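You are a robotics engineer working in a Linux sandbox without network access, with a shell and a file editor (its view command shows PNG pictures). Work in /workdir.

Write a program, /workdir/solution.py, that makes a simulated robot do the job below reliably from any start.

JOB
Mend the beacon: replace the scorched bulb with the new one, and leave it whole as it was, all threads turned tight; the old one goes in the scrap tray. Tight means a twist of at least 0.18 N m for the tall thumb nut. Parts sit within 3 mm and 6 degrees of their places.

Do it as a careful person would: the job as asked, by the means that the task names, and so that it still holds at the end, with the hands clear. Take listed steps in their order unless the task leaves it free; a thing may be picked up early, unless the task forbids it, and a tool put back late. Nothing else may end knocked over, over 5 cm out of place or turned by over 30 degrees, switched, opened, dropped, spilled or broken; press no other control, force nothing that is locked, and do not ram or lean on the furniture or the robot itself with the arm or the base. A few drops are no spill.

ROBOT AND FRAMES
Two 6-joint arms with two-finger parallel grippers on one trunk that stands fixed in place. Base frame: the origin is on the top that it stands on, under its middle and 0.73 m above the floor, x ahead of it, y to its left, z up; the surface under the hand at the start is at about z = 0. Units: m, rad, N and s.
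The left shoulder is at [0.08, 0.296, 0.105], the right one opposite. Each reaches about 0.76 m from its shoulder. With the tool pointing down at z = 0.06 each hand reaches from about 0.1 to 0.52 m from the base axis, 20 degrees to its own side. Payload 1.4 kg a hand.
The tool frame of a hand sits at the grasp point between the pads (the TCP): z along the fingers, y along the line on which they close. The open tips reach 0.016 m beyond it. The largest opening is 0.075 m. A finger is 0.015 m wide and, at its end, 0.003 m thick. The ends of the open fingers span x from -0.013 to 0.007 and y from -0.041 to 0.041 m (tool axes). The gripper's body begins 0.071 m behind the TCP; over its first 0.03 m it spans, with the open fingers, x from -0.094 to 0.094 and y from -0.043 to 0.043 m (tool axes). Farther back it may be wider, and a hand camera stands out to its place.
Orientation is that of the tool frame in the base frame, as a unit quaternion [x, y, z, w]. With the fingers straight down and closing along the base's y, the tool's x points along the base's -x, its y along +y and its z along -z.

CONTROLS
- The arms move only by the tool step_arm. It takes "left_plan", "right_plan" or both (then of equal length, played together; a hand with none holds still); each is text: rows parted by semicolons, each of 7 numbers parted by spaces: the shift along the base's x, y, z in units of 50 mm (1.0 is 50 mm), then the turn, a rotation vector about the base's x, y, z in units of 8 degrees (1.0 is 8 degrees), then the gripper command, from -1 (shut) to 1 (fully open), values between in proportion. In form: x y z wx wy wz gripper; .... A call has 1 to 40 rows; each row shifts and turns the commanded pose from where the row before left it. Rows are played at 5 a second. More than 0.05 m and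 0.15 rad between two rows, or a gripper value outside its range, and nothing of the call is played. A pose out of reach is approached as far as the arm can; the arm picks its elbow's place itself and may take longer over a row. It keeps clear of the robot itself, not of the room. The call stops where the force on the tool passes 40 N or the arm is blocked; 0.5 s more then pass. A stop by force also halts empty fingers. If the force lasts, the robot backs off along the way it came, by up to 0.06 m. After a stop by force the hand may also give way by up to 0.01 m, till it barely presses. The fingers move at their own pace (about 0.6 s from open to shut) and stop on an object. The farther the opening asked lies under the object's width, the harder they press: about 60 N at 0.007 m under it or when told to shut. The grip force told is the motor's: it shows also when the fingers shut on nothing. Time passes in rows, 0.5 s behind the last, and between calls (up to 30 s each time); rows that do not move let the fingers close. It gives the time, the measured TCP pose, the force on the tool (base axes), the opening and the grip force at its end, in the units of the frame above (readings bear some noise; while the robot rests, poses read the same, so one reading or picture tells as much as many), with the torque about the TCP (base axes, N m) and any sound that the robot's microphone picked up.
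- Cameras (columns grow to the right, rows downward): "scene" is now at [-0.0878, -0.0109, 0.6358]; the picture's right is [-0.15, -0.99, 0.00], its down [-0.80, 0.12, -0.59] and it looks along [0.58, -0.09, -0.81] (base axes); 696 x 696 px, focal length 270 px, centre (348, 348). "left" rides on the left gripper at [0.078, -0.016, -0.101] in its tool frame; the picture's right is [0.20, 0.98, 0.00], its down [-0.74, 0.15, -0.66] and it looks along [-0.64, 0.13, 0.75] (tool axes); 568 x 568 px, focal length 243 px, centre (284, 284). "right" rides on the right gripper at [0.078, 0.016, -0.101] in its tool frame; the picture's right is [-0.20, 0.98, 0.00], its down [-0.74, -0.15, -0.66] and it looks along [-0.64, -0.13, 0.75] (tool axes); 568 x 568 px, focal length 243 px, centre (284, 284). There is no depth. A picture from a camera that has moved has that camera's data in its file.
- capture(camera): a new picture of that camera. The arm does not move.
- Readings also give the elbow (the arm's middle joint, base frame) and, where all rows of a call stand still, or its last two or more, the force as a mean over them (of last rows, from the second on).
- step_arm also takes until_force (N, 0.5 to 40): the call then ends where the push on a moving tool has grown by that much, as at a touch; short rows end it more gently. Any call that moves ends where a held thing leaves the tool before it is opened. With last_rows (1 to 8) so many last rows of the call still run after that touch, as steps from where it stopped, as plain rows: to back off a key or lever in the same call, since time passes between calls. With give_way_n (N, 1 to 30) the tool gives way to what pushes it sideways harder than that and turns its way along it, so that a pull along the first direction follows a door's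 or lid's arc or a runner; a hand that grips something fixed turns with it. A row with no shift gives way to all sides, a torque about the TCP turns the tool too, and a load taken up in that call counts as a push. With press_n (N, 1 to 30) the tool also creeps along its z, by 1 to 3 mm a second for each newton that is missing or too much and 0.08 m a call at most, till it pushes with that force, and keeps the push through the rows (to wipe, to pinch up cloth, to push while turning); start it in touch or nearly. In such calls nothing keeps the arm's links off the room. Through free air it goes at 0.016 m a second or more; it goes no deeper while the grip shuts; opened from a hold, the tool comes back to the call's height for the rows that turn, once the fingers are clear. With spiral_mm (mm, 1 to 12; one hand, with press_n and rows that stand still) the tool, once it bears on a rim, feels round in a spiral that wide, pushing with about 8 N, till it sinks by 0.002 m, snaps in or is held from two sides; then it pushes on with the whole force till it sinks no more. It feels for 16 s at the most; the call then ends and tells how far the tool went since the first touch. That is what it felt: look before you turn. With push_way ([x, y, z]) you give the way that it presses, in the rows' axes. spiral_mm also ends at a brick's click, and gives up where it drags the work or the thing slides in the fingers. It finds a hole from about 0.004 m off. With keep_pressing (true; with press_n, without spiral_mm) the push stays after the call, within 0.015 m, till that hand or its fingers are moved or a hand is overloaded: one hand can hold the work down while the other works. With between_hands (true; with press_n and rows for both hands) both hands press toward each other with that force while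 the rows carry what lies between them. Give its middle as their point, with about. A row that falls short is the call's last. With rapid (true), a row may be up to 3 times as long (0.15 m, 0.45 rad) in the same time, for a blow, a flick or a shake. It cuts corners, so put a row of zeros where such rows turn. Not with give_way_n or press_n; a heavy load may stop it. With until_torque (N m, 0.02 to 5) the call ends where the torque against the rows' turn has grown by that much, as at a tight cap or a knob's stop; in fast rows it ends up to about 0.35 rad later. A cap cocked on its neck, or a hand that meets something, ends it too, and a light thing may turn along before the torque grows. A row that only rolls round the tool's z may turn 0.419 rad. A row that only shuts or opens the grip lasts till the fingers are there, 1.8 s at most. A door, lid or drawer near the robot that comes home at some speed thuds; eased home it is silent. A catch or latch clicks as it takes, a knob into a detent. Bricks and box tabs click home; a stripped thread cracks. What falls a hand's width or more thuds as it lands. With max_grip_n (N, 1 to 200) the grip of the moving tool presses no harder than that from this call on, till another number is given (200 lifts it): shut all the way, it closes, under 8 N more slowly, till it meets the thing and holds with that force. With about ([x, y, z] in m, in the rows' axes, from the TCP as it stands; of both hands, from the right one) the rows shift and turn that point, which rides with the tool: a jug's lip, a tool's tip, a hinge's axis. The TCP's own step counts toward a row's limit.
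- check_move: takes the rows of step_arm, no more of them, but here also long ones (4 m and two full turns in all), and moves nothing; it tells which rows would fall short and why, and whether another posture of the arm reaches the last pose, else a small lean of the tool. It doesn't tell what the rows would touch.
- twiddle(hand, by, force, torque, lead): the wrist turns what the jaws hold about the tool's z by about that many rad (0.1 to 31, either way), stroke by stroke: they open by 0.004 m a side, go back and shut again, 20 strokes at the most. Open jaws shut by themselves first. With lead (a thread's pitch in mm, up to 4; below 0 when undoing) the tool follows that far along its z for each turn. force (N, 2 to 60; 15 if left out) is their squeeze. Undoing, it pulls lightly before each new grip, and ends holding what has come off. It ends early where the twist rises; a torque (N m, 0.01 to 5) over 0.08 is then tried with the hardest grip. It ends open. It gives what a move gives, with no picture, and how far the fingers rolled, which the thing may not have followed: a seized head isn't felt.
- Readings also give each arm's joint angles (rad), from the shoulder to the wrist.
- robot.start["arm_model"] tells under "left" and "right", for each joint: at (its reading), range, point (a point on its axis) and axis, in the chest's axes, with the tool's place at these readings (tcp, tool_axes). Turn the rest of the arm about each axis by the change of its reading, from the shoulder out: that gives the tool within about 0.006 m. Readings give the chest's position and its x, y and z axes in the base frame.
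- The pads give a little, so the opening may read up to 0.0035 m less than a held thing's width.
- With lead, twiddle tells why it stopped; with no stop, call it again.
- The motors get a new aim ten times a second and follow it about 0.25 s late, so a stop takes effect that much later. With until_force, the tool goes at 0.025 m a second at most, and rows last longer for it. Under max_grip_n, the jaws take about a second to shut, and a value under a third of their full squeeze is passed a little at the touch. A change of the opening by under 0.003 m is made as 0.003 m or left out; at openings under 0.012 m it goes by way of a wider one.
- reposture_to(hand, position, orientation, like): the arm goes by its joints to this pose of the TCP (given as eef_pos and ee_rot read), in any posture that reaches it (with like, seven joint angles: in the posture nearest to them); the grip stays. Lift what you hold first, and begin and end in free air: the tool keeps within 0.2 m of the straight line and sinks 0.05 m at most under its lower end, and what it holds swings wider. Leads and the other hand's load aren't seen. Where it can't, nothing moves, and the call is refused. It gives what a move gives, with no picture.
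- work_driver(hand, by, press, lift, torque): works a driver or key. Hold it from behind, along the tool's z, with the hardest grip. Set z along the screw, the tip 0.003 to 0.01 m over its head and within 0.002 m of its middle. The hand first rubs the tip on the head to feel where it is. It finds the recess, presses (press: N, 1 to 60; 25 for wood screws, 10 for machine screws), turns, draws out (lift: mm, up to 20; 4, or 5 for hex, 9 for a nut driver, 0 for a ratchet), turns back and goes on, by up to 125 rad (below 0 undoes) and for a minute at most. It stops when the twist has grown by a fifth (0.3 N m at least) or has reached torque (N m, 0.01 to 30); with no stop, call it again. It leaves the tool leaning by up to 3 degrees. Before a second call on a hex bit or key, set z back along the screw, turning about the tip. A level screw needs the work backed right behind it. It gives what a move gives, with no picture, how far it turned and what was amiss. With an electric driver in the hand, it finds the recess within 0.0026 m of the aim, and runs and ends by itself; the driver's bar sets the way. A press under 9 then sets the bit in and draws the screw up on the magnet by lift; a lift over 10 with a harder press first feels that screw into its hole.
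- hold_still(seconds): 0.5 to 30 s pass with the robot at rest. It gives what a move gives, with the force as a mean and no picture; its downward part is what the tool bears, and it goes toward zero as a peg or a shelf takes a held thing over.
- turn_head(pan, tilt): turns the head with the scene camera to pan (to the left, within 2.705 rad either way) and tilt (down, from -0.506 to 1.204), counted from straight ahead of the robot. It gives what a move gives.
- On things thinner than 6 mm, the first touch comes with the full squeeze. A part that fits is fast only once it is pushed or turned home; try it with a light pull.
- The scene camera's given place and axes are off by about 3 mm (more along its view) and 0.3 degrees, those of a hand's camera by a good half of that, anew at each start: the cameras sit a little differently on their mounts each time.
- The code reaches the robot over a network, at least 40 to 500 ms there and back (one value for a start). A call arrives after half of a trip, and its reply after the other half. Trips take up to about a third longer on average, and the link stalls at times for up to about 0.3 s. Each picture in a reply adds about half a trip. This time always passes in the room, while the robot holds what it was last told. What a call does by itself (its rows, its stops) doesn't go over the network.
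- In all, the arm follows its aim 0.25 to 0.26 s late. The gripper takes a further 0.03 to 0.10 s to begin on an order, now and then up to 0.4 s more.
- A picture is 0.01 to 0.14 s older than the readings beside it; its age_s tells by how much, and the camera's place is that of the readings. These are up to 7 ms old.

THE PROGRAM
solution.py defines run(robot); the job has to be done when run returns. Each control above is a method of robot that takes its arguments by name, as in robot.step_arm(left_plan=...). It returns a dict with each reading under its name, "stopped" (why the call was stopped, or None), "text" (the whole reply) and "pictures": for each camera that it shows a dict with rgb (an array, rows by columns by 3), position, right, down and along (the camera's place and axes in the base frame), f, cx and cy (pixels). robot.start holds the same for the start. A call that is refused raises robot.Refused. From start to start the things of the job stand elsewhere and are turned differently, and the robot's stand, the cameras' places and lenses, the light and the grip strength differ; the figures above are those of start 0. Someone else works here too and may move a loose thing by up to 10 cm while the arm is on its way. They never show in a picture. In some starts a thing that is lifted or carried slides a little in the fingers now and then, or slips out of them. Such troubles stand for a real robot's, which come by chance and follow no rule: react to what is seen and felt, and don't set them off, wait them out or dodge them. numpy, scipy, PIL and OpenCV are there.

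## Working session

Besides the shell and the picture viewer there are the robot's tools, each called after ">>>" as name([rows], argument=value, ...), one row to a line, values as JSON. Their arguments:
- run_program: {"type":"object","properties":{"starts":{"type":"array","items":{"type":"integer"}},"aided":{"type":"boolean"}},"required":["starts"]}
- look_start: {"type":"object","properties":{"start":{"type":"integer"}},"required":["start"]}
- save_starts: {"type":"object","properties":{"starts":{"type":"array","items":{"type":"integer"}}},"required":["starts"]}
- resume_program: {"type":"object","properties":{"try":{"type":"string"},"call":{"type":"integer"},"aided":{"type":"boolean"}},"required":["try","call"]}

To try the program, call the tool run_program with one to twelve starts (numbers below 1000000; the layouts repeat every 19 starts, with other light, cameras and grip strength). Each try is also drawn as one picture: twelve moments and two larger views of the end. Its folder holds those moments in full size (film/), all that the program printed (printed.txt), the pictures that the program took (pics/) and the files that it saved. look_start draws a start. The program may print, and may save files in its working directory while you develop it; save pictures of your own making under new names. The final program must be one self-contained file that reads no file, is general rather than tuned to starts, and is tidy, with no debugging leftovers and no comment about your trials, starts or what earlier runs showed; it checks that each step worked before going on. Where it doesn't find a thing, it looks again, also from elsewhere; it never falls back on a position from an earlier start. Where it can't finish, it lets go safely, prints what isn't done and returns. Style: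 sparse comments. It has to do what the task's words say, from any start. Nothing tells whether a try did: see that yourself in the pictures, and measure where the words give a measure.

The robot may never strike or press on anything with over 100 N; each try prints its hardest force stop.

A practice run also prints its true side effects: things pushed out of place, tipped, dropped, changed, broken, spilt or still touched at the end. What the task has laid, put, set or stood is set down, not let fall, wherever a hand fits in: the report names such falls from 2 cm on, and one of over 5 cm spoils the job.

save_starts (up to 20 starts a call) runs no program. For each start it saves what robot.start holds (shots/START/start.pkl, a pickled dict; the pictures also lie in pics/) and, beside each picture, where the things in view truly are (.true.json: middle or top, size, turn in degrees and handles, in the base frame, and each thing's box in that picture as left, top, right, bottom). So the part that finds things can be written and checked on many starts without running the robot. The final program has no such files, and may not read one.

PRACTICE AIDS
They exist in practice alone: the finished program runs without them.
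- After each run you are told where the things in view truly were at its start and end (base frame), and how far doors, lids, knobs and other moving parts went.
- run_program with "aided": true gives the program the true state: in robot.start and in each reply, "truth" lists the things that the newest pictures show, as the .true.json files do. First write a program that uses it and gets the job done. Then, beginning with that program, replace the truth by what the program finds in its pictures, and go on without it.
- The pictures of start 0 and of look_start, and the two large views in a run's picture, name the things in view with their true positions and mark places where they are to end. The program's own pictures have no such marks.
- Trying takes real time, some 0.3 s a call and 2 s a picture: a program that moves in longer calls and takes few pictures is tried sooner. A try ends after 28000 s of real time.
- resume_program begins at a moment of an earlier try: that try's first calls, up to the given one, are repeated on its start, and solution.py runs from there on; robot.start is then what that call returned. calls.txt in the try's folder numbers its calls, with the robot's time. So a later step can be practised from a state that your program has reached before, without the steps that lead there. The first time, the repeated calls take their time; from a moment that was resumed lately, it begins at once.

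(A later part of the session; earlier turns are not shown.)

```bash
cd /workdir; cat src/c_vision.py src/d_arm.py
```

```text
# ---------------------------------------------------------------- outlines in pictures

class View:
    """A picture, the camera's pose, and what of the robot's own hand blocks the sight."""

    def __init__(self, picture, name):
        self.rgb, self.f, self.name = picture['rgb'], picture['f'], name
        self.c = np.array([picture['cx'], picture['cy']]) - 0.5
        self.given = pose(picture['position'], square(np.array([picture[k] for k in ('right', 'down', 'along')]).T))
        self.T, self.own = self.given, []
        self.last_row = self.rgb.shape[0] - 5 if name == 'scene' else 372
        self.blind = np.zeros(self.rgb.shape[:2], np.uint8)
        self.blind[self.last_row:] = 1
        rgb = self.rgb.astype(np.float32)
        tone = np.log(cv2.GaussianBlur(rgb, (0, 0), 1.0) + 12)
        self.F = np.dstack([cv2.GaussianBlur(rgb.mean(2), (0, 0), 0.7),
                            tone[..., 0] - tone[..., 2], tone[..., 0] - tone[..., 1]])
        self._slopes = {}

    def shut_out(self, solids):
        self.own = solids
        for s in solids:
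            cover(self.blind, self.flatten(s.V), 3)

    def flatten(self, Pc):
        return self.c + self.f * Pc[..., :2] / np.maximum(Pc[..., 2:], 1e-3)

    def pixel(self, P):
        return self.flatten(carry(inv(self.T), P))

    def ground(self, uv, z=0.0):
        uv = np.asarray(uv, float)
        d = np.concatenate([(uv - self.c) / self.f, np.ones(uv.shape[:-1] + (1,))], -1) @ self.T[:3, :3].T
        return self.T[:3, 3] + d * (z - self.T[2, 3]) / np.minimum(d[..., 2:], -1e-3)

    def inside(self, uv):
        return (uv > 4).all(-1) & (uv[..., 0] < self.rgb.shape[1] - 5) & (uv[..., 1] < self.last_row)

    def read(self, uv):
        at = [uv[..., 1], uv[..., 0]]
        return np.stack([map_coordinates(self.F[..., k], at, order=1, mode='nearest') for k in range(3)], -1)

    def slopes(self, blur):
        if blur not in self._slopes:
            G = cv2.GaussianBlur(self.F, (0, 0), blur)
            g = np.stack([cv2.Sobel(G, -1, 1, 0), cv2.Sobel(G, -1, 0, 1)], -1) * (0.5 + blur) / 4
            g[..., 0, :] /= G[..., :1] + 25
            g[self.blind > 0] = 0
            self._slopes[blur] = g
        return self._slopes[blur]


def cover(mask, uv, border):
    hull = cv2.convexHull(np.clip(uv, -3000, 3000).round().astype(np.int32))
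    cv2.fillConvexPoly(mask, hull, 1)
    cv2.polylines(mask, [hull], True, 1, 2 * border + 1)


KINDS = ('dark', 'warm', 'red', 'yellow', 'light', 'any')
SEEN = 0.4


def strength(kind, g):
    """How well a step g (inside minus outside: lightness, warmth, redness) suits an outline of that kind."""
    light, warm, red = g[..., 0], g[..., 1], g[..., 2]
    return np.choose(kind, [-light, 0.7 * np.abs(light) + 2.5 * warm, 0.3 * red - light, 0.5 * warm, light, norm(g, axis=-1)])


def outline(view, shape, T, others=(), step=2.5, hide=True):
    """Visible outline of a shape: points in its own frame, outward normals in the picture, kinds, pieces."""
    M = inv(view.T) @ T
    found = []
    for i, s in enumerate(shape):
        Pc = carry(M, s.V)
        if s.kind is None or Pc[:, 2].min() < 0.005:
            continue
        uv = view.flatten(Pc)
        a = cv2.convexHull(uv.astype(np.float32), returnPoints=False).ravel()
        b = np.roll(a, -1)
        side = norm(uv[b] - uv[a], axis=1) + 1e-9
        ends = np.r_[0, np.cumsum(side)]
        at = np.arange(step / 2, min(ends[-1], 4000), step)
        k = np.searchsorted(ends, at) - 1
        a, b, t = a[k], b[k], (at - ends[k]) / side[k]
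        t = (t * Pc[a, 2] / (t * Pc[a, 2] + (1 - t) * Pc[b, 2]))[:, None]
        n = (uv[b] - uv[a])[:, ::-1] * (1, -1) / side[k, None]
        n *= np.sign(((uv[a] - uv.mean(0)) * n).sum(1))[:, None]
        found.append((s.V[a] * (1 - t) + s.V[b] * t, n, np.full(len(k), KINDS.index(s.kind)), np.full(len(k), i)))
    if not found:
        return np.zeros((0, 3)), np.zeros((0, 2)), np.zeros(0, int), np.zeros(0, int)
    P, n, kind, piece = (np.concatenate(x) for x in zip(*found))
    Pc = carry(M, P)
    ok = carry(T, P)[:, 2] > -0.003
    screens = [(s, T) for s in shape] + [(s, np.eye(4)) for s in others]
    if hide:
        ok &= view.inside(view.flatten(Pc))
        screens += [(s, view.T) for s in view.own]
    pixel = np.c_[n, np.zeros(len(n))] * Pc[:, 2:] / view.f @ M[:3, :3]
    rays = carry(T, np.vstack([P, P + 2.2 * pixel, P - 2.2 * pixel]))
    slack = np.repeat([3e-4, 2e-3, 2e-3], len(P))
    for i, (s, S) in enumerate(screens):
        back = inv(S)
        ok &= ~s.hides(carry(back, view.T[:3, 3]), carry(back, rays), slack).reshape(3, -1).any(0) | (piece == i)
    return P[ok], n[ok], kind[ok], piece[ok]


def nearest_edges(view, uv, n, kind, reach):
    s = np.arange(-reach - 1.5, reach + 1.51, 0.5)
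    F = view.read(uv[:, None] + s[None, :, None] * n[:, None])
    g = F[:, :-4] - F[:, 4:]
    g[..., 0] /= F[..., 0].mean(1, keepdims=True) + 25
    s, score = s[2:-2], strength(kind[:, None], g)
    peak = (score[:, 1:-1] >= score[:, :-2]) & (score[:, 1:-1] >= score[:, 2:])
    k = np.argmax(np.clip(score[:, 1:-1], 0, None) * np.exp(-0.75 * (s[1:-1] / reach) ** 2) * peak, 1) + 1
    i = np.arange(len(k))
    a, b, c = score[i, k - 1], score[i, k], score[i, k + 1]
    d = s[k] + 0.5 * np.clip(0.5 * (a - c) / np.minimum(a - 2 * b + c, -1e-9), -1, 1)
    return d, np.clip((b - 0.03) / 0.1, 0, 1) * peak[i, k - 1]


class Fit:
    """Pose of a shape that lays its outline on the edges in some views, given a prior (mean T0, covariance S)."""

    def __init__(self, views, shape, T0, S, others=(), start=None, reaches=(4, 3, 2, 2)):
        self.T, self.views = T0 if start is None else start, views
        prior = inv(S)
        for reach in reaches:
            self.marks = []
            for v in views:
                P, n, kind, piece = outline(v, shape, self.T, others)
                uv = v.pixel(carry(self.T, P))
                d, w = nearest_edges(v, uv, n, kind, reach)
                self.marks.append([P, n, uv + d[:, None] * n, w, d, piece])
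            for _ in range(5):
                self.info, pull = np.zeros((6, 6)), np.zeros(6)
                for v, m in zip(views, self.marks):
                    P, n, target, w = m[:4]
                    M = inv(v.T) @ self.T
                    Pc = carry(M, P)
                    m[4] = r = ((target - v.flatten(Pc)) * n).sum(1)
                    g = v.f / Pc[:, 2:] * np.c_[n, -(n * Pc[:, :2]).sum(1) / Pc[:, 2]] @ M[:3, :3]
                    J, W = np.c_[g, np.cross(P, g)], 2 * w / (1 + (r / (0.3 * reach)) ** 2) ** 2
                    self.info += J.T @ (J * W[:, None])
                    pull += J.T @ (W * r)
                off = log6(inv(T0) @ self.T)
                self.T = self.T @ exp6(np.linalg.solve(self.info + prior, pull - prior @ off))
        self.off = log6(inv(T0) @ self.T)
        self.cov = inv(self.info + prior)
        self.good = np.concatenate([(m[3] > 0.2) & (np.abs(m[4]) < 0.9) for m in self.marks])
        self.count = int(self.good.sum())
        self.share = self.count / max(len(self.good), 12)
        self.merit = sum((m[3] * np.exp(-m[4] ** 2) - 0.2).sum() for m in self.marks)


def scores(view, P, n, kind, blur, cap=0.1):
    """Mean edge support of outline points P (hypotheses by points by 3, world) with picture normals n."""
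    uv = view.pixel(P)
    seen = view.inside(uv)
    ij = np.clip(np.round(uv).astype(int), 0, view.rgb.shape[0] - 1)
    g = -(view.slopes(blur)[ij[..., 1], ij[..., 0]] * n[..., None, :]).sum(-1)
    s = strength(kind, g)
    return (s / (np.abs(s) + cap) * seen).sum(-1) / max(len(kind), 1)


def swing(view, shape, T, span, others=()):
    """Best start for a fit among small swings of the camera, up to span pixels."""
    P, n, kind, _ = outline(view, shape, T, others, step=5, hide=False)
    Pc = carry(inv(view.T) @ T, P)
    line = np.arange(-span, span + 0.1, 2) / view.f
    turns = spin(np.transpose(grid(line, line, np.radians([-5, -2.5, 0, 2.5, 5]) if span > 12 else [0])))
    s = np.concatenate([scores(view, carry(view.T, Pc @ R.swapaxes(1, 2)), n, kind, 1.3)
                        for R in np.array_split(turns, 1 + len(turns) // 500)])
    return view.T @ pose(R=turns[s.argmax()]) @ inv(view.T) @ T


def hunt(view, shape, guesses, span, others=(), blur=1.0, plane=np.eye(3)[:2]):
    """Slide each guessed pose in a plane, up to span either way: (edge support, pose), the best first."""
    step = max(1.1 * blur * norm(guesses[0][:3, 3] - view.T[:3, 3]) / view.f, span / 40)
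    line = np.arange(-int(span / step), int(span / step) + 1) * step
    shifts = np.transpose(grid(line, line)) @ plane
    found = []
    for T in guesses:
        P, n, kind, _ = outline(view, shape, T, others, step=2, hide=False)
        k = slice(0, None, 1 + len(P) // 120)
        s = scores(view, carry(T, P[k]) + shifts[:, None], n[k], kind[k], blur)
        found.append((s.max(), shifted(T, shifts[s.argmax()])))
    return sorted(found, key=lambda f: -f[0])


def peaks(measure, size, count, least):
    """Pixels where a picture-sized measure, blurred by size, is highest."""
    soft = cv2.GaussianBlur(measure.astype(np.float32), (0, 0), size)
    rows, columns = np.nonzero((soft >= cv2.dilate(soft, np.ones((2 * int(2 * size) + 1,) * 2))) & (soft > least))
    return np.c_[columns, rows][np.argsort(-soft[rows, columns])[:count]]


def spread(*sigmas):
    return np.diag(np.square(sigmas))


# ---------------------------------------------------------------- the arms

class Chain:
    """Kinematics of one arm from the robot's own model."""

    def __init__(self, start, hand):
        m, used = start['arm_model'][hand], [0, 1, 3, 4, 5, 6]
        chest = pose(start['chest position'], square(np.array(start['chest axes']).T))
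        self.at, self.range = np.array(m['at'])[used], np.array(m['range'])[used]
        self.points = carry(chest, np.array(m['point'])[used])
        self.axes = np.array([unit(a) for a in np.array(m['axis'])[used]]) @ chest[:3, :3].T
        self.tool = chest @ pose(m['tcp'], square(np.array(m['tool_axes']).T))
        self.foot = self.points[0, :2]
        self.ahead = heading(self.tool[:2, 3] - self.foot)
        self.cross = [np.cross(np.eye(3), axis) for axis in self.axes]

    def forward(self, q):
        """Tool pose, Jacobian and a point on each joint's axis; q may hold many postures."""
        R, t = np.eye(3), np.zeros(3)
        axes, points = np.zeros(q.shape + (3,)), np.zeros(q.shape + (3,))
        for i, K in enumerate(self.cross):
            axes[..., i, :], points[..., i, :] = R @ self.axes[i], R @ self.points[i] + t
            a = (q[..., i] - self.at[i])[..., None, None]
            R = R @ (np.eye(3) + np.sin(a) * K + (1 - np.cos(a)) * (K @ K))
            t = points[..., i, :] - R @ self.points[i]
        T = pose(t, R) @ self.tool
        J = np.concatenate([np.cross(axes, T[..., None, :3, 3] - points), axes], -1)
        return T, J.swapaxes(-1, -2), points

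    def solve(self, T, near=None):
        """Joint angles for tool poses T; NaN where there are none."""
        shape, T = T.shape[:-2] + (6,), T.reshape(-1, 4, 4)
        q = np.zeros((len(T), 6)) + ((0, 0.2, 1.7, 1.0, 1.57, 0) if near is None else near)
        if near is None:
            out = heading(T[:, :2, 3] - 0.15 * T[:, :2, 2] - self.foot)
            q[:, 0] = self.at[0] + wrap(out - self.ahead) * self.axes[0, 2]
            q[:, 5] = wrap(heading(np.cross(T[:, :3, 1], UP)) - out) * np.sign(self.axes[5, 2])
        k = np.arange(len(T))
        for _ in range(20):
            now, J, _ = self.forward(q[k])
            e = gap(now, T[k])
            off = np.abs(e).max(1) > 2e-5
            k, J, e = k[off], J[off], e[off]
            if not len(k):
                break
            d = np.linalg.solve(J.swapaxes(1, 2) @ J + 1e-5 * np.eye(6), J.swapaxes(1, 2) @ e[..., None])[..., 0]
            q[k] += d / np.maximum(1, 2 * np.abs(d).max(1, keepdims=True))
        q[k] = np.nan
        return q.reshape(shape)

    def margin(self, q):
        return np.nan_to_num(np.minimum(q - self.range[:, 0], self.range[:, 1] - q).min(-1), nan=-1)

    def load(self, q):
        """Rough gravity torques on the joints."""
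        T, J, points = self.forward(q)
        p = np.moveaxis(points, -2, 0)
        masses = [((p[1] + p[2]) / 2, 12, 2), ((p[2] + p[3]) / 2, 9, 3), (p[4], 4, 4),
                  ((p[5] + T[..., :3, 3]) / 2, 8, 6)]
        moments = sum(np.cross(at[..., None, :] - points, -weight * UP) * (np.arange(6) < joints)[:, None]
                      for at, weight, joints in masses)
        return (moments * J[..., 3:, :].swapaxes(-1, -2)).sum(-1)


MOUNT = {'left': pose((0.0775, -0.0159, -0.1007), spin(np.radians([-34.33, -27.95, 74.72]))),
         'right': pose((0.0774, 0.0162, -0.10145), spin(np.radians([-29.47, -36.25, 96.83])))}
PLAY = np.radians([0.1, 0.1, 0.1, 0.15, 0.15, 0.2])


class Calibration:
    """Kalman filter over the beacon's place, each arm's joint offsets, sag and footing, and the cameras' mounts."""
    FIRST = {'left': 3, 'right': 25, 'scene': 47}

    def __init__(self, start):
        self.chain = {h: Chain(start, h) for h in HANDS}
        arm = np.r_[np.radians([0.7, 0.7, 0.7, 3.0, 2.0, 3.0]), 0.0006, 0.0006, 0.003, 0.0025,
                    [0.0012] * 3, [0.002] * 3, [0.0035] * 3, 0.007, 0.009, 0.004]
        root = np.diag(np.r_[0.02, 0.02, 0.15, arm, arm, [0.003] * 3, [0.005] * 3])
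        self.x = np.zeros(len(root))
        for i in (self.FIRST[h] for h in HANDS):
            # What a wrist offset adds to the reach is made up for at the foot.
            root[i + 16, i + 3] = 0.25 * root[i + 3, i + 3]
            self.x[i + 6:i + 10] = 0.0007, 0.0001, 0.005, 0.002
        self.P = root @ root.T

    def beacon(self, x=None):
        return flat(*(self.x if x is None else x)[:3])

    def bend(self, hand, q, x=None):
        a = (self.x if x is None else x)[self.FIRST[hand]:]
        return a[:6] + np.r_[0, a[6:10], 0] * self.chain[hand].load(q)

    def mount(self, hand, x=None):
        a = (self.x if x is None else x)[self.FIRST[hand]:]
        return MOUNT[hand] @ exp6(a[10:16])

    def footing(self, hand, x=None):
        a, foot = (self.x if x is None else x)[self.FIRST[hand]:], pose((*self.chain[hand].foot, 0))
        return foot @ exp6(a[16:22]) @ inv(foot)

    def arm(self, hand, q, x=None):
        """True tool pose and joint points at the joint readings q."""
        (T, _, points), F = self.chain[hand].forward(q + self.bend(hand, q, x)), self.footing(hand, x)
        return F @ T, carry(F, points)

    def tool(self, hand, q, x=None):
        return self.arm(hand, q, x)[0]

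    def joints(self, hand, T, near=None):
        """Joint readings at which the tool truly is at T."""
        q = self.chain[hand].solve(inv(self.footing(hand)) @ T, None if near is None else near + self.bend(hand, near))
        return q - self.bend(hand, q - self.x[self.FIRST[hand]:][:6])

    def camera(self, view, x=None):
        x = self.x if x is None else x
        if view.name == 'scene':
            return view.given @ exp6(x[self.FIRST['scene']:])
        return self.tool(view.name, view.q, x) @ self.mount(view.name, x)

    def expect(self, seen):
        """Jacobian of the pose seen(x), as a small move in its own frame, with respect to the state."""
        back = inv(seen(self.x))
        return np.array([log6(back @ seen(self.x + d)) / 1e-5 for d in 1e-5 * np.eye(len(self.x))]).T

    def learn(self, G, S, fit):
        PG = self.P @ G.T
        self.x = self.x + PG @ np.linalg.solve(S, fit.off)
        self.P = self.P - PG @ fit.info @ inv(np.eye(6) + S @ fit.info) @ PG.T
        self.P = (self.P + self.P.T) / 2

    def see_fingers(self, view, width):
        own, view.own = view.own, []
        G = self.expect(lambda x: inv(self.mount(view.name, x)))
        S = G @ self.P @ G.T + spread(1e-4, 1e-4, 1e-4, 5e-4, 5e-4, 5e-4)
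        fit = Fit([view], fingers(width), view.T @ inv(self.mount(view.name)), S, reaches=(7, 5, 3, 2, 2))
        view.own = own
        if fit.count > 90:
            self.learn(G, S, fit)
        return fit

    def see_beacon(self, view, shape, others=()):
        """Fit the beacon in a view; a good fit teaches the filter and sets the view's pose."""
        B, before = self.beacon(), view.T
        view.T = self.camera(view)
        G = self.expect(lambda x: inv(self.camera(view, x)) @ self.beacon(x))
        S = G @ self.P @ G.T + spread(2e-4, 2e-4, 2e-4, 1e-3, 1e-3, 1e-3)
        if view.name != 'scene':
            T, J, _ = self.chain[view.name].forward(view.q)
            S = S + doubt(B, pose(T[:3, 3]), J * PLAY)
        pixels = np.sqrt(np.trace(S[:3, :3])) * view.f / norm(view.T[:3, 3] - B[:3, 3])
        fit = Fit([view], shape, B, S, others, swing(view, shape, B, min(44, 2 * int(1.5 * pixels + 4))), (6, 5, 4, 3, 2, 2))
        if fit.share < 0.7:
            fit = max(fit, Fit([view], shape, B, S, others), Fit([view], shape, B, S, others, reaches=(10, 8, 6, 4, 3, 2, 2)),
                      key=lambda f: f.merit)
        fit.ok = fit.count > 45 and fit.share > 0.5 and fit.off @ np.linalg.solve(S, fit.off) < 80
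        if fit.ok:
            seen = inv(view.T) @ fit.T
            self.learn(G, S, fit)
            before = self.beacon() @ inv(seen)
        view.T = before
        return fit
```

```bash
cd /workdir; cat src/e_rig.py hook.py
```

```text
ROW_UNITS = np.r_[[0.05] * 3, [np.radians(8)] * 3]
STIFFNESS = np.array([80.0, 80.0, 80.0, 10.0, 10.0, 10.0])
SHAKE = np.radians([0.5, 0.7, 0.8, -0.7, 0.5, 0.6])
FADE = np.repeat(np.linspace(1, 0, 7) * (-1) ** np.arange(7), 2)


class Rig:
    """The robot, moved and read in true poses. A row is (commanded joints, opening)."""

    def __init__(self, robot):
        self.robot, self.now, self.heard = robot, dict(robot.start), ''
        self.cal = Calibration(robot.start)
        self.chain = self.cal.chain
        self.aim = {h: self.q(h) for h in HANDS}
        self.opening = {h: FULL for h in HANDS}
        self.lead = {h: np.zeros(6) for h in HANDS}
        self.nudge = {h: np.zeros(6) for h in HANDS}

    def call(self, name, **args):
        reply = getattr(self.robot, name)(**args)
        self.now.update(reply)
        self.heard += ' '.join(line for line in reply['text'].split('\n') if line.startswith('heard'))
        return reply

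    def reading(self, hand):
        return pose(self.now[hand + '_eef_pos'], Rotation.from_quat(self.now[hand + '_ee_rot']).as_matrix())

    def q(self, hand):
        told = np.array(self.now[hand + '_joint angles'])[[0, 1, 3, 4, 5, 6]]
        q = self.chain[hand].solve(self.reading(hand), told)
        return q if np.abs(q - told).max() < 0.03 else told

    def tool(self, hand, q=None):
        return shifted(self.cal.tool(hand, self.q(hand) if q is None else q), self.nudge[hand])

    def joints(self, hand, T):
        q = self.cal.joints(hand, shifted(T, -self.nudge[hand]), self.aim[hand])
        if self.chain[hand].margin(q).min() < 0:
            raise Setback('the %s hand cannot reach that far' % hand)
        return q

    def width(self, hand):
        return self.now[hand + '_gripper_width']

    def twist(self, hand):
        return self.now[hand + '_ft_torque'][2]

    def look(self, name):
        view = View(self.call('capture', camera=name)['pictures'][name], name)
        if name == 'scene':
            view.T = self.cal.camera(view)
        else:
            view.q, view.T = self.q(name), self.tool(name) @ self.cal.mount(name)
            view.shut_out(moved(fingers(self.width(name)), inv(self.cal.mount(name))))
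        return view

    def script(self, hand, rows):
        T = self.chain[hand].forward(np.array([self.aim[hand]] + [q for q, _ in rows]))[0]
        numbers = np.c_[gap(T[:-1], T[1:]) / ROW_UNITS, np.clip([2 * w / FULL - 1 for _, w in rows], -1, 1)]
        return {hand + '_plan': ';'.join(' '.join('%.4f' % v for v in row) for row in numbers)}

    def play(self, hand, rows, may_stop=False, **options):
        for i in range(0, len(rows), 40):
            batch = rows[i:i + 40]
            reply = self.call('step_arm', **self.script(hand, batch), **options)
            self.aim[hand], self.opening[hand] = batch[-1]
            if reply['stopped']:
                self.aim[hand] = self.q(hand)
                if may_stop:
                    return True
                raise Setback('the %s hand was stopped: %s' % (hand, reply['stopped']))
        return False

    def allowed(self, hand, qs):
        """Whether the robot would go through these postures without shying from itself."""
        return 'fall short' not in self.call('check_move', **self.script(hand, [(q, self.opening[hand]) for q in qs]))['text']

    def anchor(self, hand):
        """Make the robot's command the pose that it reads now, so that the rows start from a known place."""
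        T, q = self.reading(hand), self.q(hand)
        try:
            self.call('reposture_to', hand=hand, position=T[:3, 3].tolist(),
                      orientation=Rotation.from_matrix(T[:3, :3]).as_quat().tolist(),
                      like=list(self.now[hand + '_joint angles']))
        except self.robot.Refused:
            return
        self.aim[hand], self.lead[hand] = q, np.zeros(6)

    def rows(self, hand, qs, pace=0.03, swing=0.135, start=None, opening=None):
        """Cut a way through joint readings into rows."""
        chain, way = self.chain[hand], []
        q0 = self.aim[hand] if start is None else start
        for q1 in np.array(qs) + self.lead[hand]:
            T = chain.forward(np.linspace(q0, q1, 9))[0]
            d = 8 * gap(T[:-1], T[1:])
            n = 1 + int(max(norm(d[:, :3], axis=1).max() / pace, norm(d[:, 3:], axis=1).max() / swing))
            way += list(np.linspace(q0, q1, n + 1)[1:])
            q0 = q1
        return [(q, self.opening[hand] if opening is None else opening) for q in way]

    def line(self, hand, T):
        start = self.tool(hand, self.aim[hand] - self.lead[hand])
        d = gap(start, T)
        n = 1 + int(max(norm(d[:3]) / 0.02, norm(d[3:]) / 0.13))
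        return self.joints(hand, shifted(start, np.outer(np.arange(1, n + 1) / n, d)))

    def glide(self, hand, T, pace=0.02):
        rows = self.rows(hand, self.line(hand, T), pace)
        self.play(hand, rows + rows[-1:])

    def pushing(self, hand, q, force):
        """The command that makes the soft joints push down at q with that force."""
        return q - self.chain[hand].forward(q)[1][2] * force / STIFFNESS

    def creep(self, hand, T, force=0.0, pace=0.003):
        """Go slowly to T, shaking the joints out of their friction; returns how far above T the tool stays."""
        qs = self.line(hand, T)
        rows = self.rows(hand, list(qs[:-1]) + [self.pushing(hand, qs[-1], force)], pace)
        rows += rows[-1:] * 5
        size = np.minimum(1, np.arange(len(rows))[::-1] / 2)
        self.play(hand, [(q + (-1) ** i * size[i] * SHAKE, w) for i, (q, w) in enumerate(rows)])
        return self.tool(hand)[2, 3] - T[2, 3]

    def settle(self, hand, T, within=0.0005, tries=3):
        """Come to rest exactly at T by a fading shake, leading the joints by what they still lack."""
        for gain in (1, 0.6, 0.6, 0.6)[:tries]:
            qs = self.line(hand, T)
            rows = self.rows(hand, qs, 0.01)
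            self.play(hand, rows + [(rows[-1][0] + a * SHAKE, rows[-1][1]) for a in FADE])
            miss = gap(self.tool(hand), T)
            if norm(miss[:2]) < within and abs(miss[2]) < 2.4 * within and norm(miss[3:]) < 20 * within:
                break
            self.lead[hand] = np.clip(self.lead[hand] + gain * (qs[-1] - self.q(hand)), -0.035, 0.035)

    def jaws(self, hand, opening, force=200):
        self.play(hand, [(self.aim[hand], opening)] * 2, max_grip_n=force)
        return self.width(hand)

    def relax(self, hand):
        self.play(hand, self.rows(hand, [self.q(hand)], 0.005))




# ======== development hook
import pickle, sys, os, time, traceback
sys.path.insert(0, '/workdir')
from dbg import drawfit, tile
np.set_printoptions(precision=1, suppress=True, linewidth=190)
U = np.array([1e3, 1e3, 1e3, 57.3, 57.3, 57.3])
class Counting:
    def __init__(s, robot, n=0): s.r, s.n, s.start, s.Refused, s.t = robot, n, robot.start, robot.Refused, 0
    def __getattr__(s, k):
        def f(**a):
            s.n += 1
            r = getattr(s.r, k)(**a); s.t = r.get('t', s.t)
            for l in r['text'].split('\n'):
                if l.startswith(('heard', 'stopped')) or (k == 'check_move' and 'fall short' in l): log('   !', l[:260])
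            return r
        return f
G_ = {}
def log(*a):
    r = G_['robot']; line = '[%d %.0f] ' % (r.n, r.t) + ' '.join(str(x) for x in a)
    open('trace.txt', 'a').write(line + '\n')
_print = print
def print(*a): log('PRINT', *a); _print('[%d]' % G_['robot'].n, *a)
def tr(part):
    job = G_['job']; name = {'thumb nut': 'tall thumb nut', 'guard': 'wire guard', 'lens': 'red lens', 'diffuser': 'clear diffuser'}.get(part.name, part.name)
    c = [t for t in job.rig.now.get('truth') or [] if t['name'] == name]
    if not c or part.pose is None: return ''
    t = min(c, key=lambda t: norm(t['centre'] - part.centre()))
    return 'err %s tilt %.0f/%s' % ((part.centre() - t['centre']) * 1e3, np.degrees(lean(part.pose)), t['tilt'])
def fs(f): return '(%d %.2f %.0f)' % (f.count, f.share, f.merit)
def snap(tag, fits):
    n = G_['robot'].n; os.makedirs('fits', exist_ok=True)
    try: cv2.imwrite('fits/%04d_%s.jpg' % (n, tag.replace(' ', '')), np.ascontiguousarray(drawfit(fits, k=4, pad=25)[..., ::-1]))
    except Exception as e: log('snap failed', e)
def wrapm(cls, name, after=None, before=None):
    old = getattr(cls, name)
    def new(self, *a, **k):
        if before: before(self, *a, **k)
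        r = old(self, *a, **k)
        if after: after(self, r, *a, **k)
        return r
    setattr(cls, name, new)
def desc(T): return "(%.3f,%.3f,%.3f h%.0f t%.0f)" % (*T[:3, 3], np.degrees(heading(np.cross(T[:3, 1], UP))), np.degrees(np.arcsin(-T[2, 0])))
def eyed(tag):
    def f(e, r, part, view, *a, **k):
        near, wide, fit = e.last
        log('  ', tag, part.name, fs(near), fs(wide), 'WIDE' if fit is not near else '', 'off', fit.off * U, (log6(r) * U if isinstance(r, np.ndarray) else r), tr(part)); snap(tag + '_' + part.name, fit)
    return f
for n_ in ('refind', 'in_hand', 'seated'): wrapm(Eyes, n_, eyed(n_))
wrapm(Eyes, 'sightings', lambda e, r, p, v: log('   sightings', v.name, [np.round(p.centre(T), 3).tolist() for T in r[:3]]))
def seen(c, f, v, *a, **k):
    log('   beacon', v.name, f.ok, fs(f), f.off * U)
    if not f.ok and f.count > 20: snap('beacon', f)
wrapm(Calibration, 'see_beacon', seen)
wrapm(Job, 'confirm', lambda j, r, p, T: log('confirm', p.name, r, p.place, tr(p)))
wrapm(Job, 'travel', before=lambda j, h, T=None, *a: log('travel', h, desc(T) if T is not None else 'home'))
wrapm(Rig, 'creep', lambda g, r, h, T, *a, **k: log('   creep', a, gap(T, g.tool(h)) * U, g.now[h + '_contact_force']))
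wrapm(Rig, 'settle', lambda g, r, h, T, *a, **k: log('   settle', gap(T, g.tool(h)) * U))
wrapm(Rig, 'jaws', lambda g, r, h, *a: log('   jaws', np.round(a, 4).tolist(), r, g.now[h + '_gripper_force']))
wrapm(Rig, 'anchor', before=lambda g, h: log('   anchor', h, gap(g.chain[h].forward(g.aim[h])[0], g.reading(h)) * U))
wrapm(Job, 'strokes', lambda j, r, n, s, a, b: log('strokes', s[0], np.degrees(s[2:]), round(a, 1), 'twist', j.rig.twist(s[0]), 'w', j.rig.width(s[0]), j.rig.now[s[0] + '_gripper_force']))
wrapm(Rig, 'relax', before=lambda g, h: log('   relax twist', g.twist(h)))
def thaw(png, d):
    v = View(dict(rgb=cv2.imdecode(png, 1), f=d['f'], cx=0, cy=0, position=np.zeros(3), right=(1, 0, 0), down=(0, 1, 0), along=(0, 0, 1)), d['name'])
    d['blind'] = cv2.imdecode(d['blind'], 0); v.__dict__.update(d); return v
def store(path, job, what):
    rig = job.rig; keep = rig.robot, rig.now, job.views, job.eyes.__dict__.copy()
    rig.robot, rig.now, job.views = None, {k: v for k, v in rig.now.items() if k != 'pictures'}, []
    job.eyes.last = job.eyes.latest = None
    class P(pickle.Pickler):
        def reducer_override(s, o):
            if (isinstance(o, type) or o is thaw) and globals().get(o.__name__) is o: return getattr, (NS, o.__name__)
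            if isinstance(o, View):
                d = {k: v for k, v in o.__dict__.items() if k not in ('rgb', 'F', '_slopes')}; d['blind'] = cv2.imencode('.png', o.blind)[1]
                return thaw, (cv2.imencode('.png', np.ascontiguousarray(o.rgb))[1], d)
            return NotImplemented
        def persistent_id(s, o): return 'ns' if o is NS else None
    with open(path, 'wb') as f: P(f).dump((job, what))
    rig.robot, rig.now, job.views = keep[:3]; job.eyes.__dict__.update(keep[3])
def save(job, i): store('state_%d.pkl' % G_['robot'].n, job, i)
def case(tag):
    def f(e, *a, **k):
        if G_.get('offline'): return
        os.makedirs('cases', exist_ok=True); store('cases/%04d_%s.pkl' % (G_['robot'].n, tag), G_['job'], a)
    return f
for n_ in ('refind', 'in_hand', 'seated', 'sightings', 'refind_tray'): wrapm(Eyes, n_, before=case(n_))
wrapm(Calibration, 'see_beacon', before=case('beacon'))
wrapm(Job, 'confirm', before=case('confirm'))
class NS_:
    def __getattr__(s, k): return globals()[k]
NS = NS_()
def load(path):
    class Un(pickle.Unpickler):
        def persistent_load(s, k): return NS
    job, what = Un(open(path, 'rb')).load(); c = job.cal
    if len(c.x) == 41:
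        at = [19] * 6 + [35] * 6; c.x = np.insert(c.x, at, 0); c.P = np.insert(np.insert(c.P, at, 0, 0), at, 0, 1)
    return job, what
def run(robot):
    G_['robot'] = rb = Counting(robot)
    if RESUME:
        job, first = load('/workdir/runs/%s/state_%d.pkl' % RESUME); job.rig.robot = rb; rb.n = RESUME[1]
        fresh = make_parts()
        for p, f in zip(job.room.parts, fresh):
            for k, v in f.__dict__.items():
                if k not in ('place', 'pose', 'untouched', 'hand', 'grip', 'taken', 'taken_from', 'twist') or k not in p.__dict__: setattr(p, k, v)
    else: job, first = Job(rb), 0
    G_['job'] = job
    if 'setup' in globals(): setup(job)
    steps = list(job.steps())
    for i, (name, step) in list(enumerate(steps))[first:LAST]:
        if i: save(job, i)
        _print('[%d %.0f] == %d %s' % (rb.n, rb.t, i, name)); log('==', i, name)
        try: step()
        except (Trouble, Setback, robot.Refused) as trouble:
            print('Stopped:', trouble); job.give_up(); return
        except Exception:
            _print(traceback.format_exc()); return
    if LAST: save(job, LAST)
    _print('[%d %.0f] done' % (rb.n, rb.t))
```

```bash
cd /workdir; cat ed.py devlib.py t_seat.py t_plan.py; ls runs | tail -12
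```

```text
def sub(f,a,b):
    f='/workdir/'+(f if f.endswith('.py') else __import__('glob').glob('src/%s_*.py'%f)[0])
    s=open(f).read(); assert s.count(a)==1,(f,a[:80],s.count(a)); open(f,'w').write(s.replace(a,b))
def between(f,a,b,new):
    f='/workdir/'+(f if f.endswith('.py') else __import__('glob').glob('src/%s_*.py'%f)[0])
    s=open(f).read(); assert s.count(a)==1,(f,a[:80],s.count(a)); i=s.index(a); j=s.index(b,i+len(a)) if b else len(s); open(f,'w').write(s[:i]+new+s[j:])
import glob,pickle,time,sys,os,json
exec(''.join(open(f).read() for f in sorted(glob.glob('/workdir/src/[a-y]_*.py'))))
from dbg import *
np.set_printoptions(precision=2,suppress=True,linewidth=190)
U=np.array([1e3,1e3,1e3,57.3,57.3,57.3])
def shot(n):
    st=pickle.load(open(f'/workdir/shots/{n}/start.pkl','rb'));T={}
    for t in json.load(open(f'/workdir/shots/{n}/pics/000_scene.true.json'))['things']: T.setdefault(t['name'],[]).append(t)
    return st,T
_h=open('/workdir/hook.py').read()
exec(_h[_h.index('def thaw'):_h.index('def store')]);exec(_h[_h.index('class NS_'):_h.index('def run(')])
def case(path):
    job,a=load(path)
    for p,f in zip(job.room.parts,make_parts()):
        for k,v in f.__dict__.items():
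            if k not in ('place','pose','untouched','hand','grip','taken','taken_from','twist') or k not in p.__dict__: setattr(p,k,v)
    return job,a
def fs(f): return '(%d %.2f %.0f)'%(f.count,f.share,f.merit)
from devlib import *
for f in sorted(sum((glob.glob(a) for a in sys.argv[1:]),[])):
    job,a=case(f);e=job.eyes;p=a[0]
    if 'in_hand' in f:
        if p.taken is None:p.taken=p.grip
        g=p.grip;r=e.in_hand(*a);r=(r,log6(g@inv(p.grip))*U)
    elif 'seated' in f:
        r=e.seated(*a);r=r if r is None else log6(r)*U
    else: r=e.refind(*a)
    print(f[5:].replace('cases/',''),p.name,*[fs(x) for x in e.last[:2]],'WIDE' if e.last[2] is not e.last[0] else '',r)
from devlib import *
class R:
    def __init__(s,st): s.start=st
def world(n):
    st,T=shot(n);rig=Rig(R(st));room=Room(rig);pl=Planner(room)
    c=T['red lens'][0];rig.cal.x[:3]=*c['centre'][:2],np.radians(c['yaw']);room.fence()
    c=T['scrap tray'][0];room.tray=flat(*c['centre'][:2],np.radians(c['yaw']))
    c=min(T['leaflet'],key=lambda t:abs(t['centre'][1]-rig.cal.x[1]));room.leaflet=flat(*c['centre'][:2],np.radians(c['yaw']))@pose((0,-.091,0))
    for p in room.parts:p.pose=room.seat(p)
    b=room.parts[-1];c=T['new bulb'][0];b.place='table';b.pose=b.laid(about('z',np.radians(c['yaw']))@about('y',np.pi/2),np.array(c['centre'][:2]))
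    return rig,room,pl
def desc(T): return f"({T[0,3]:.2f},{T[1,3]:.2f} h{np.degrees(heading(np.cross(T[:3,1],UP))):.0f} t{np.degrees(np.arcsin(-T[2,0])):.0f})"
def do(room,pl,p,goals,out):
    for g in goals:
        t=time.time();r=pl.taking(p,g)
        if r:
            h,grip=r;c0=pl.reach_cost(h,p,(p.pose@grip)[None],pl.opening(p,grip),pl.rise(p,p.place=='seat'))[0];T0=p.pose@grip;grip=p.squeezed(grip);c,G=pl.placing(h,p,grip,g)
            out.append(f"{p.name[:7]}>{g} {h[0]} {desc(T0)}{c0:.1f}{desc(G@grip)}{c:.1f} {time.time()-t:.0f}s")
            p.taken_from=heading(grip[:3,2]) if p.upright() else 0
            p.pose=G if g=='seat' else p.settled(G);p.place=g if g in('seat','tray') else 'table';return g
    out.append(f'{p.name} FAIL {goals}')
if __name__=='__main__':
  for n in map(int,sys.argv[1:] or range(19)):
    rig,room,pl=world(n);out=[];P=room.parts
    if do(room,pl,P[-1],['stand','lie'],out)=='lie':do(room,pl,P[-1],['stand'],out)
    for p in P[:2]:
        s=pl.sweep(p);out.append(f'sweep {s and (s[0],s[1],np.degrees(s[2:]).round())}')
        p.pose=raised(p.pose,.006);do(room,pl,p,['stand'],out)
    for p in P[2:5]:do(room,pl,p,['stand'],out)
    if do(room,pl,P[5],['tray','between'],out)=='between':do(room,pl,P[5],['tray'],out)
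    for p in [P[6],P[4],P[3],P[2],P[0],P[1]]:
        if do(room,pl,p,['seat','between'],out)=='between':do(room,pl,p,['seat'],out)
    print(n,*(out if len(sys.argv)>1 else [o for o in out if 'FAIL' in o or 'sweep' in o or 'new bul>st' in o or '>lie' in o or 'betw' in o]),sep='\n   ' if len(sys.argv)>1 else ' | ',flush=True)
021_start2
022_start13
022_start5
022_start8
023_start20
023_start22
023_start25
023_start26
023_start28
023_start35
023_start36
023_start37
```

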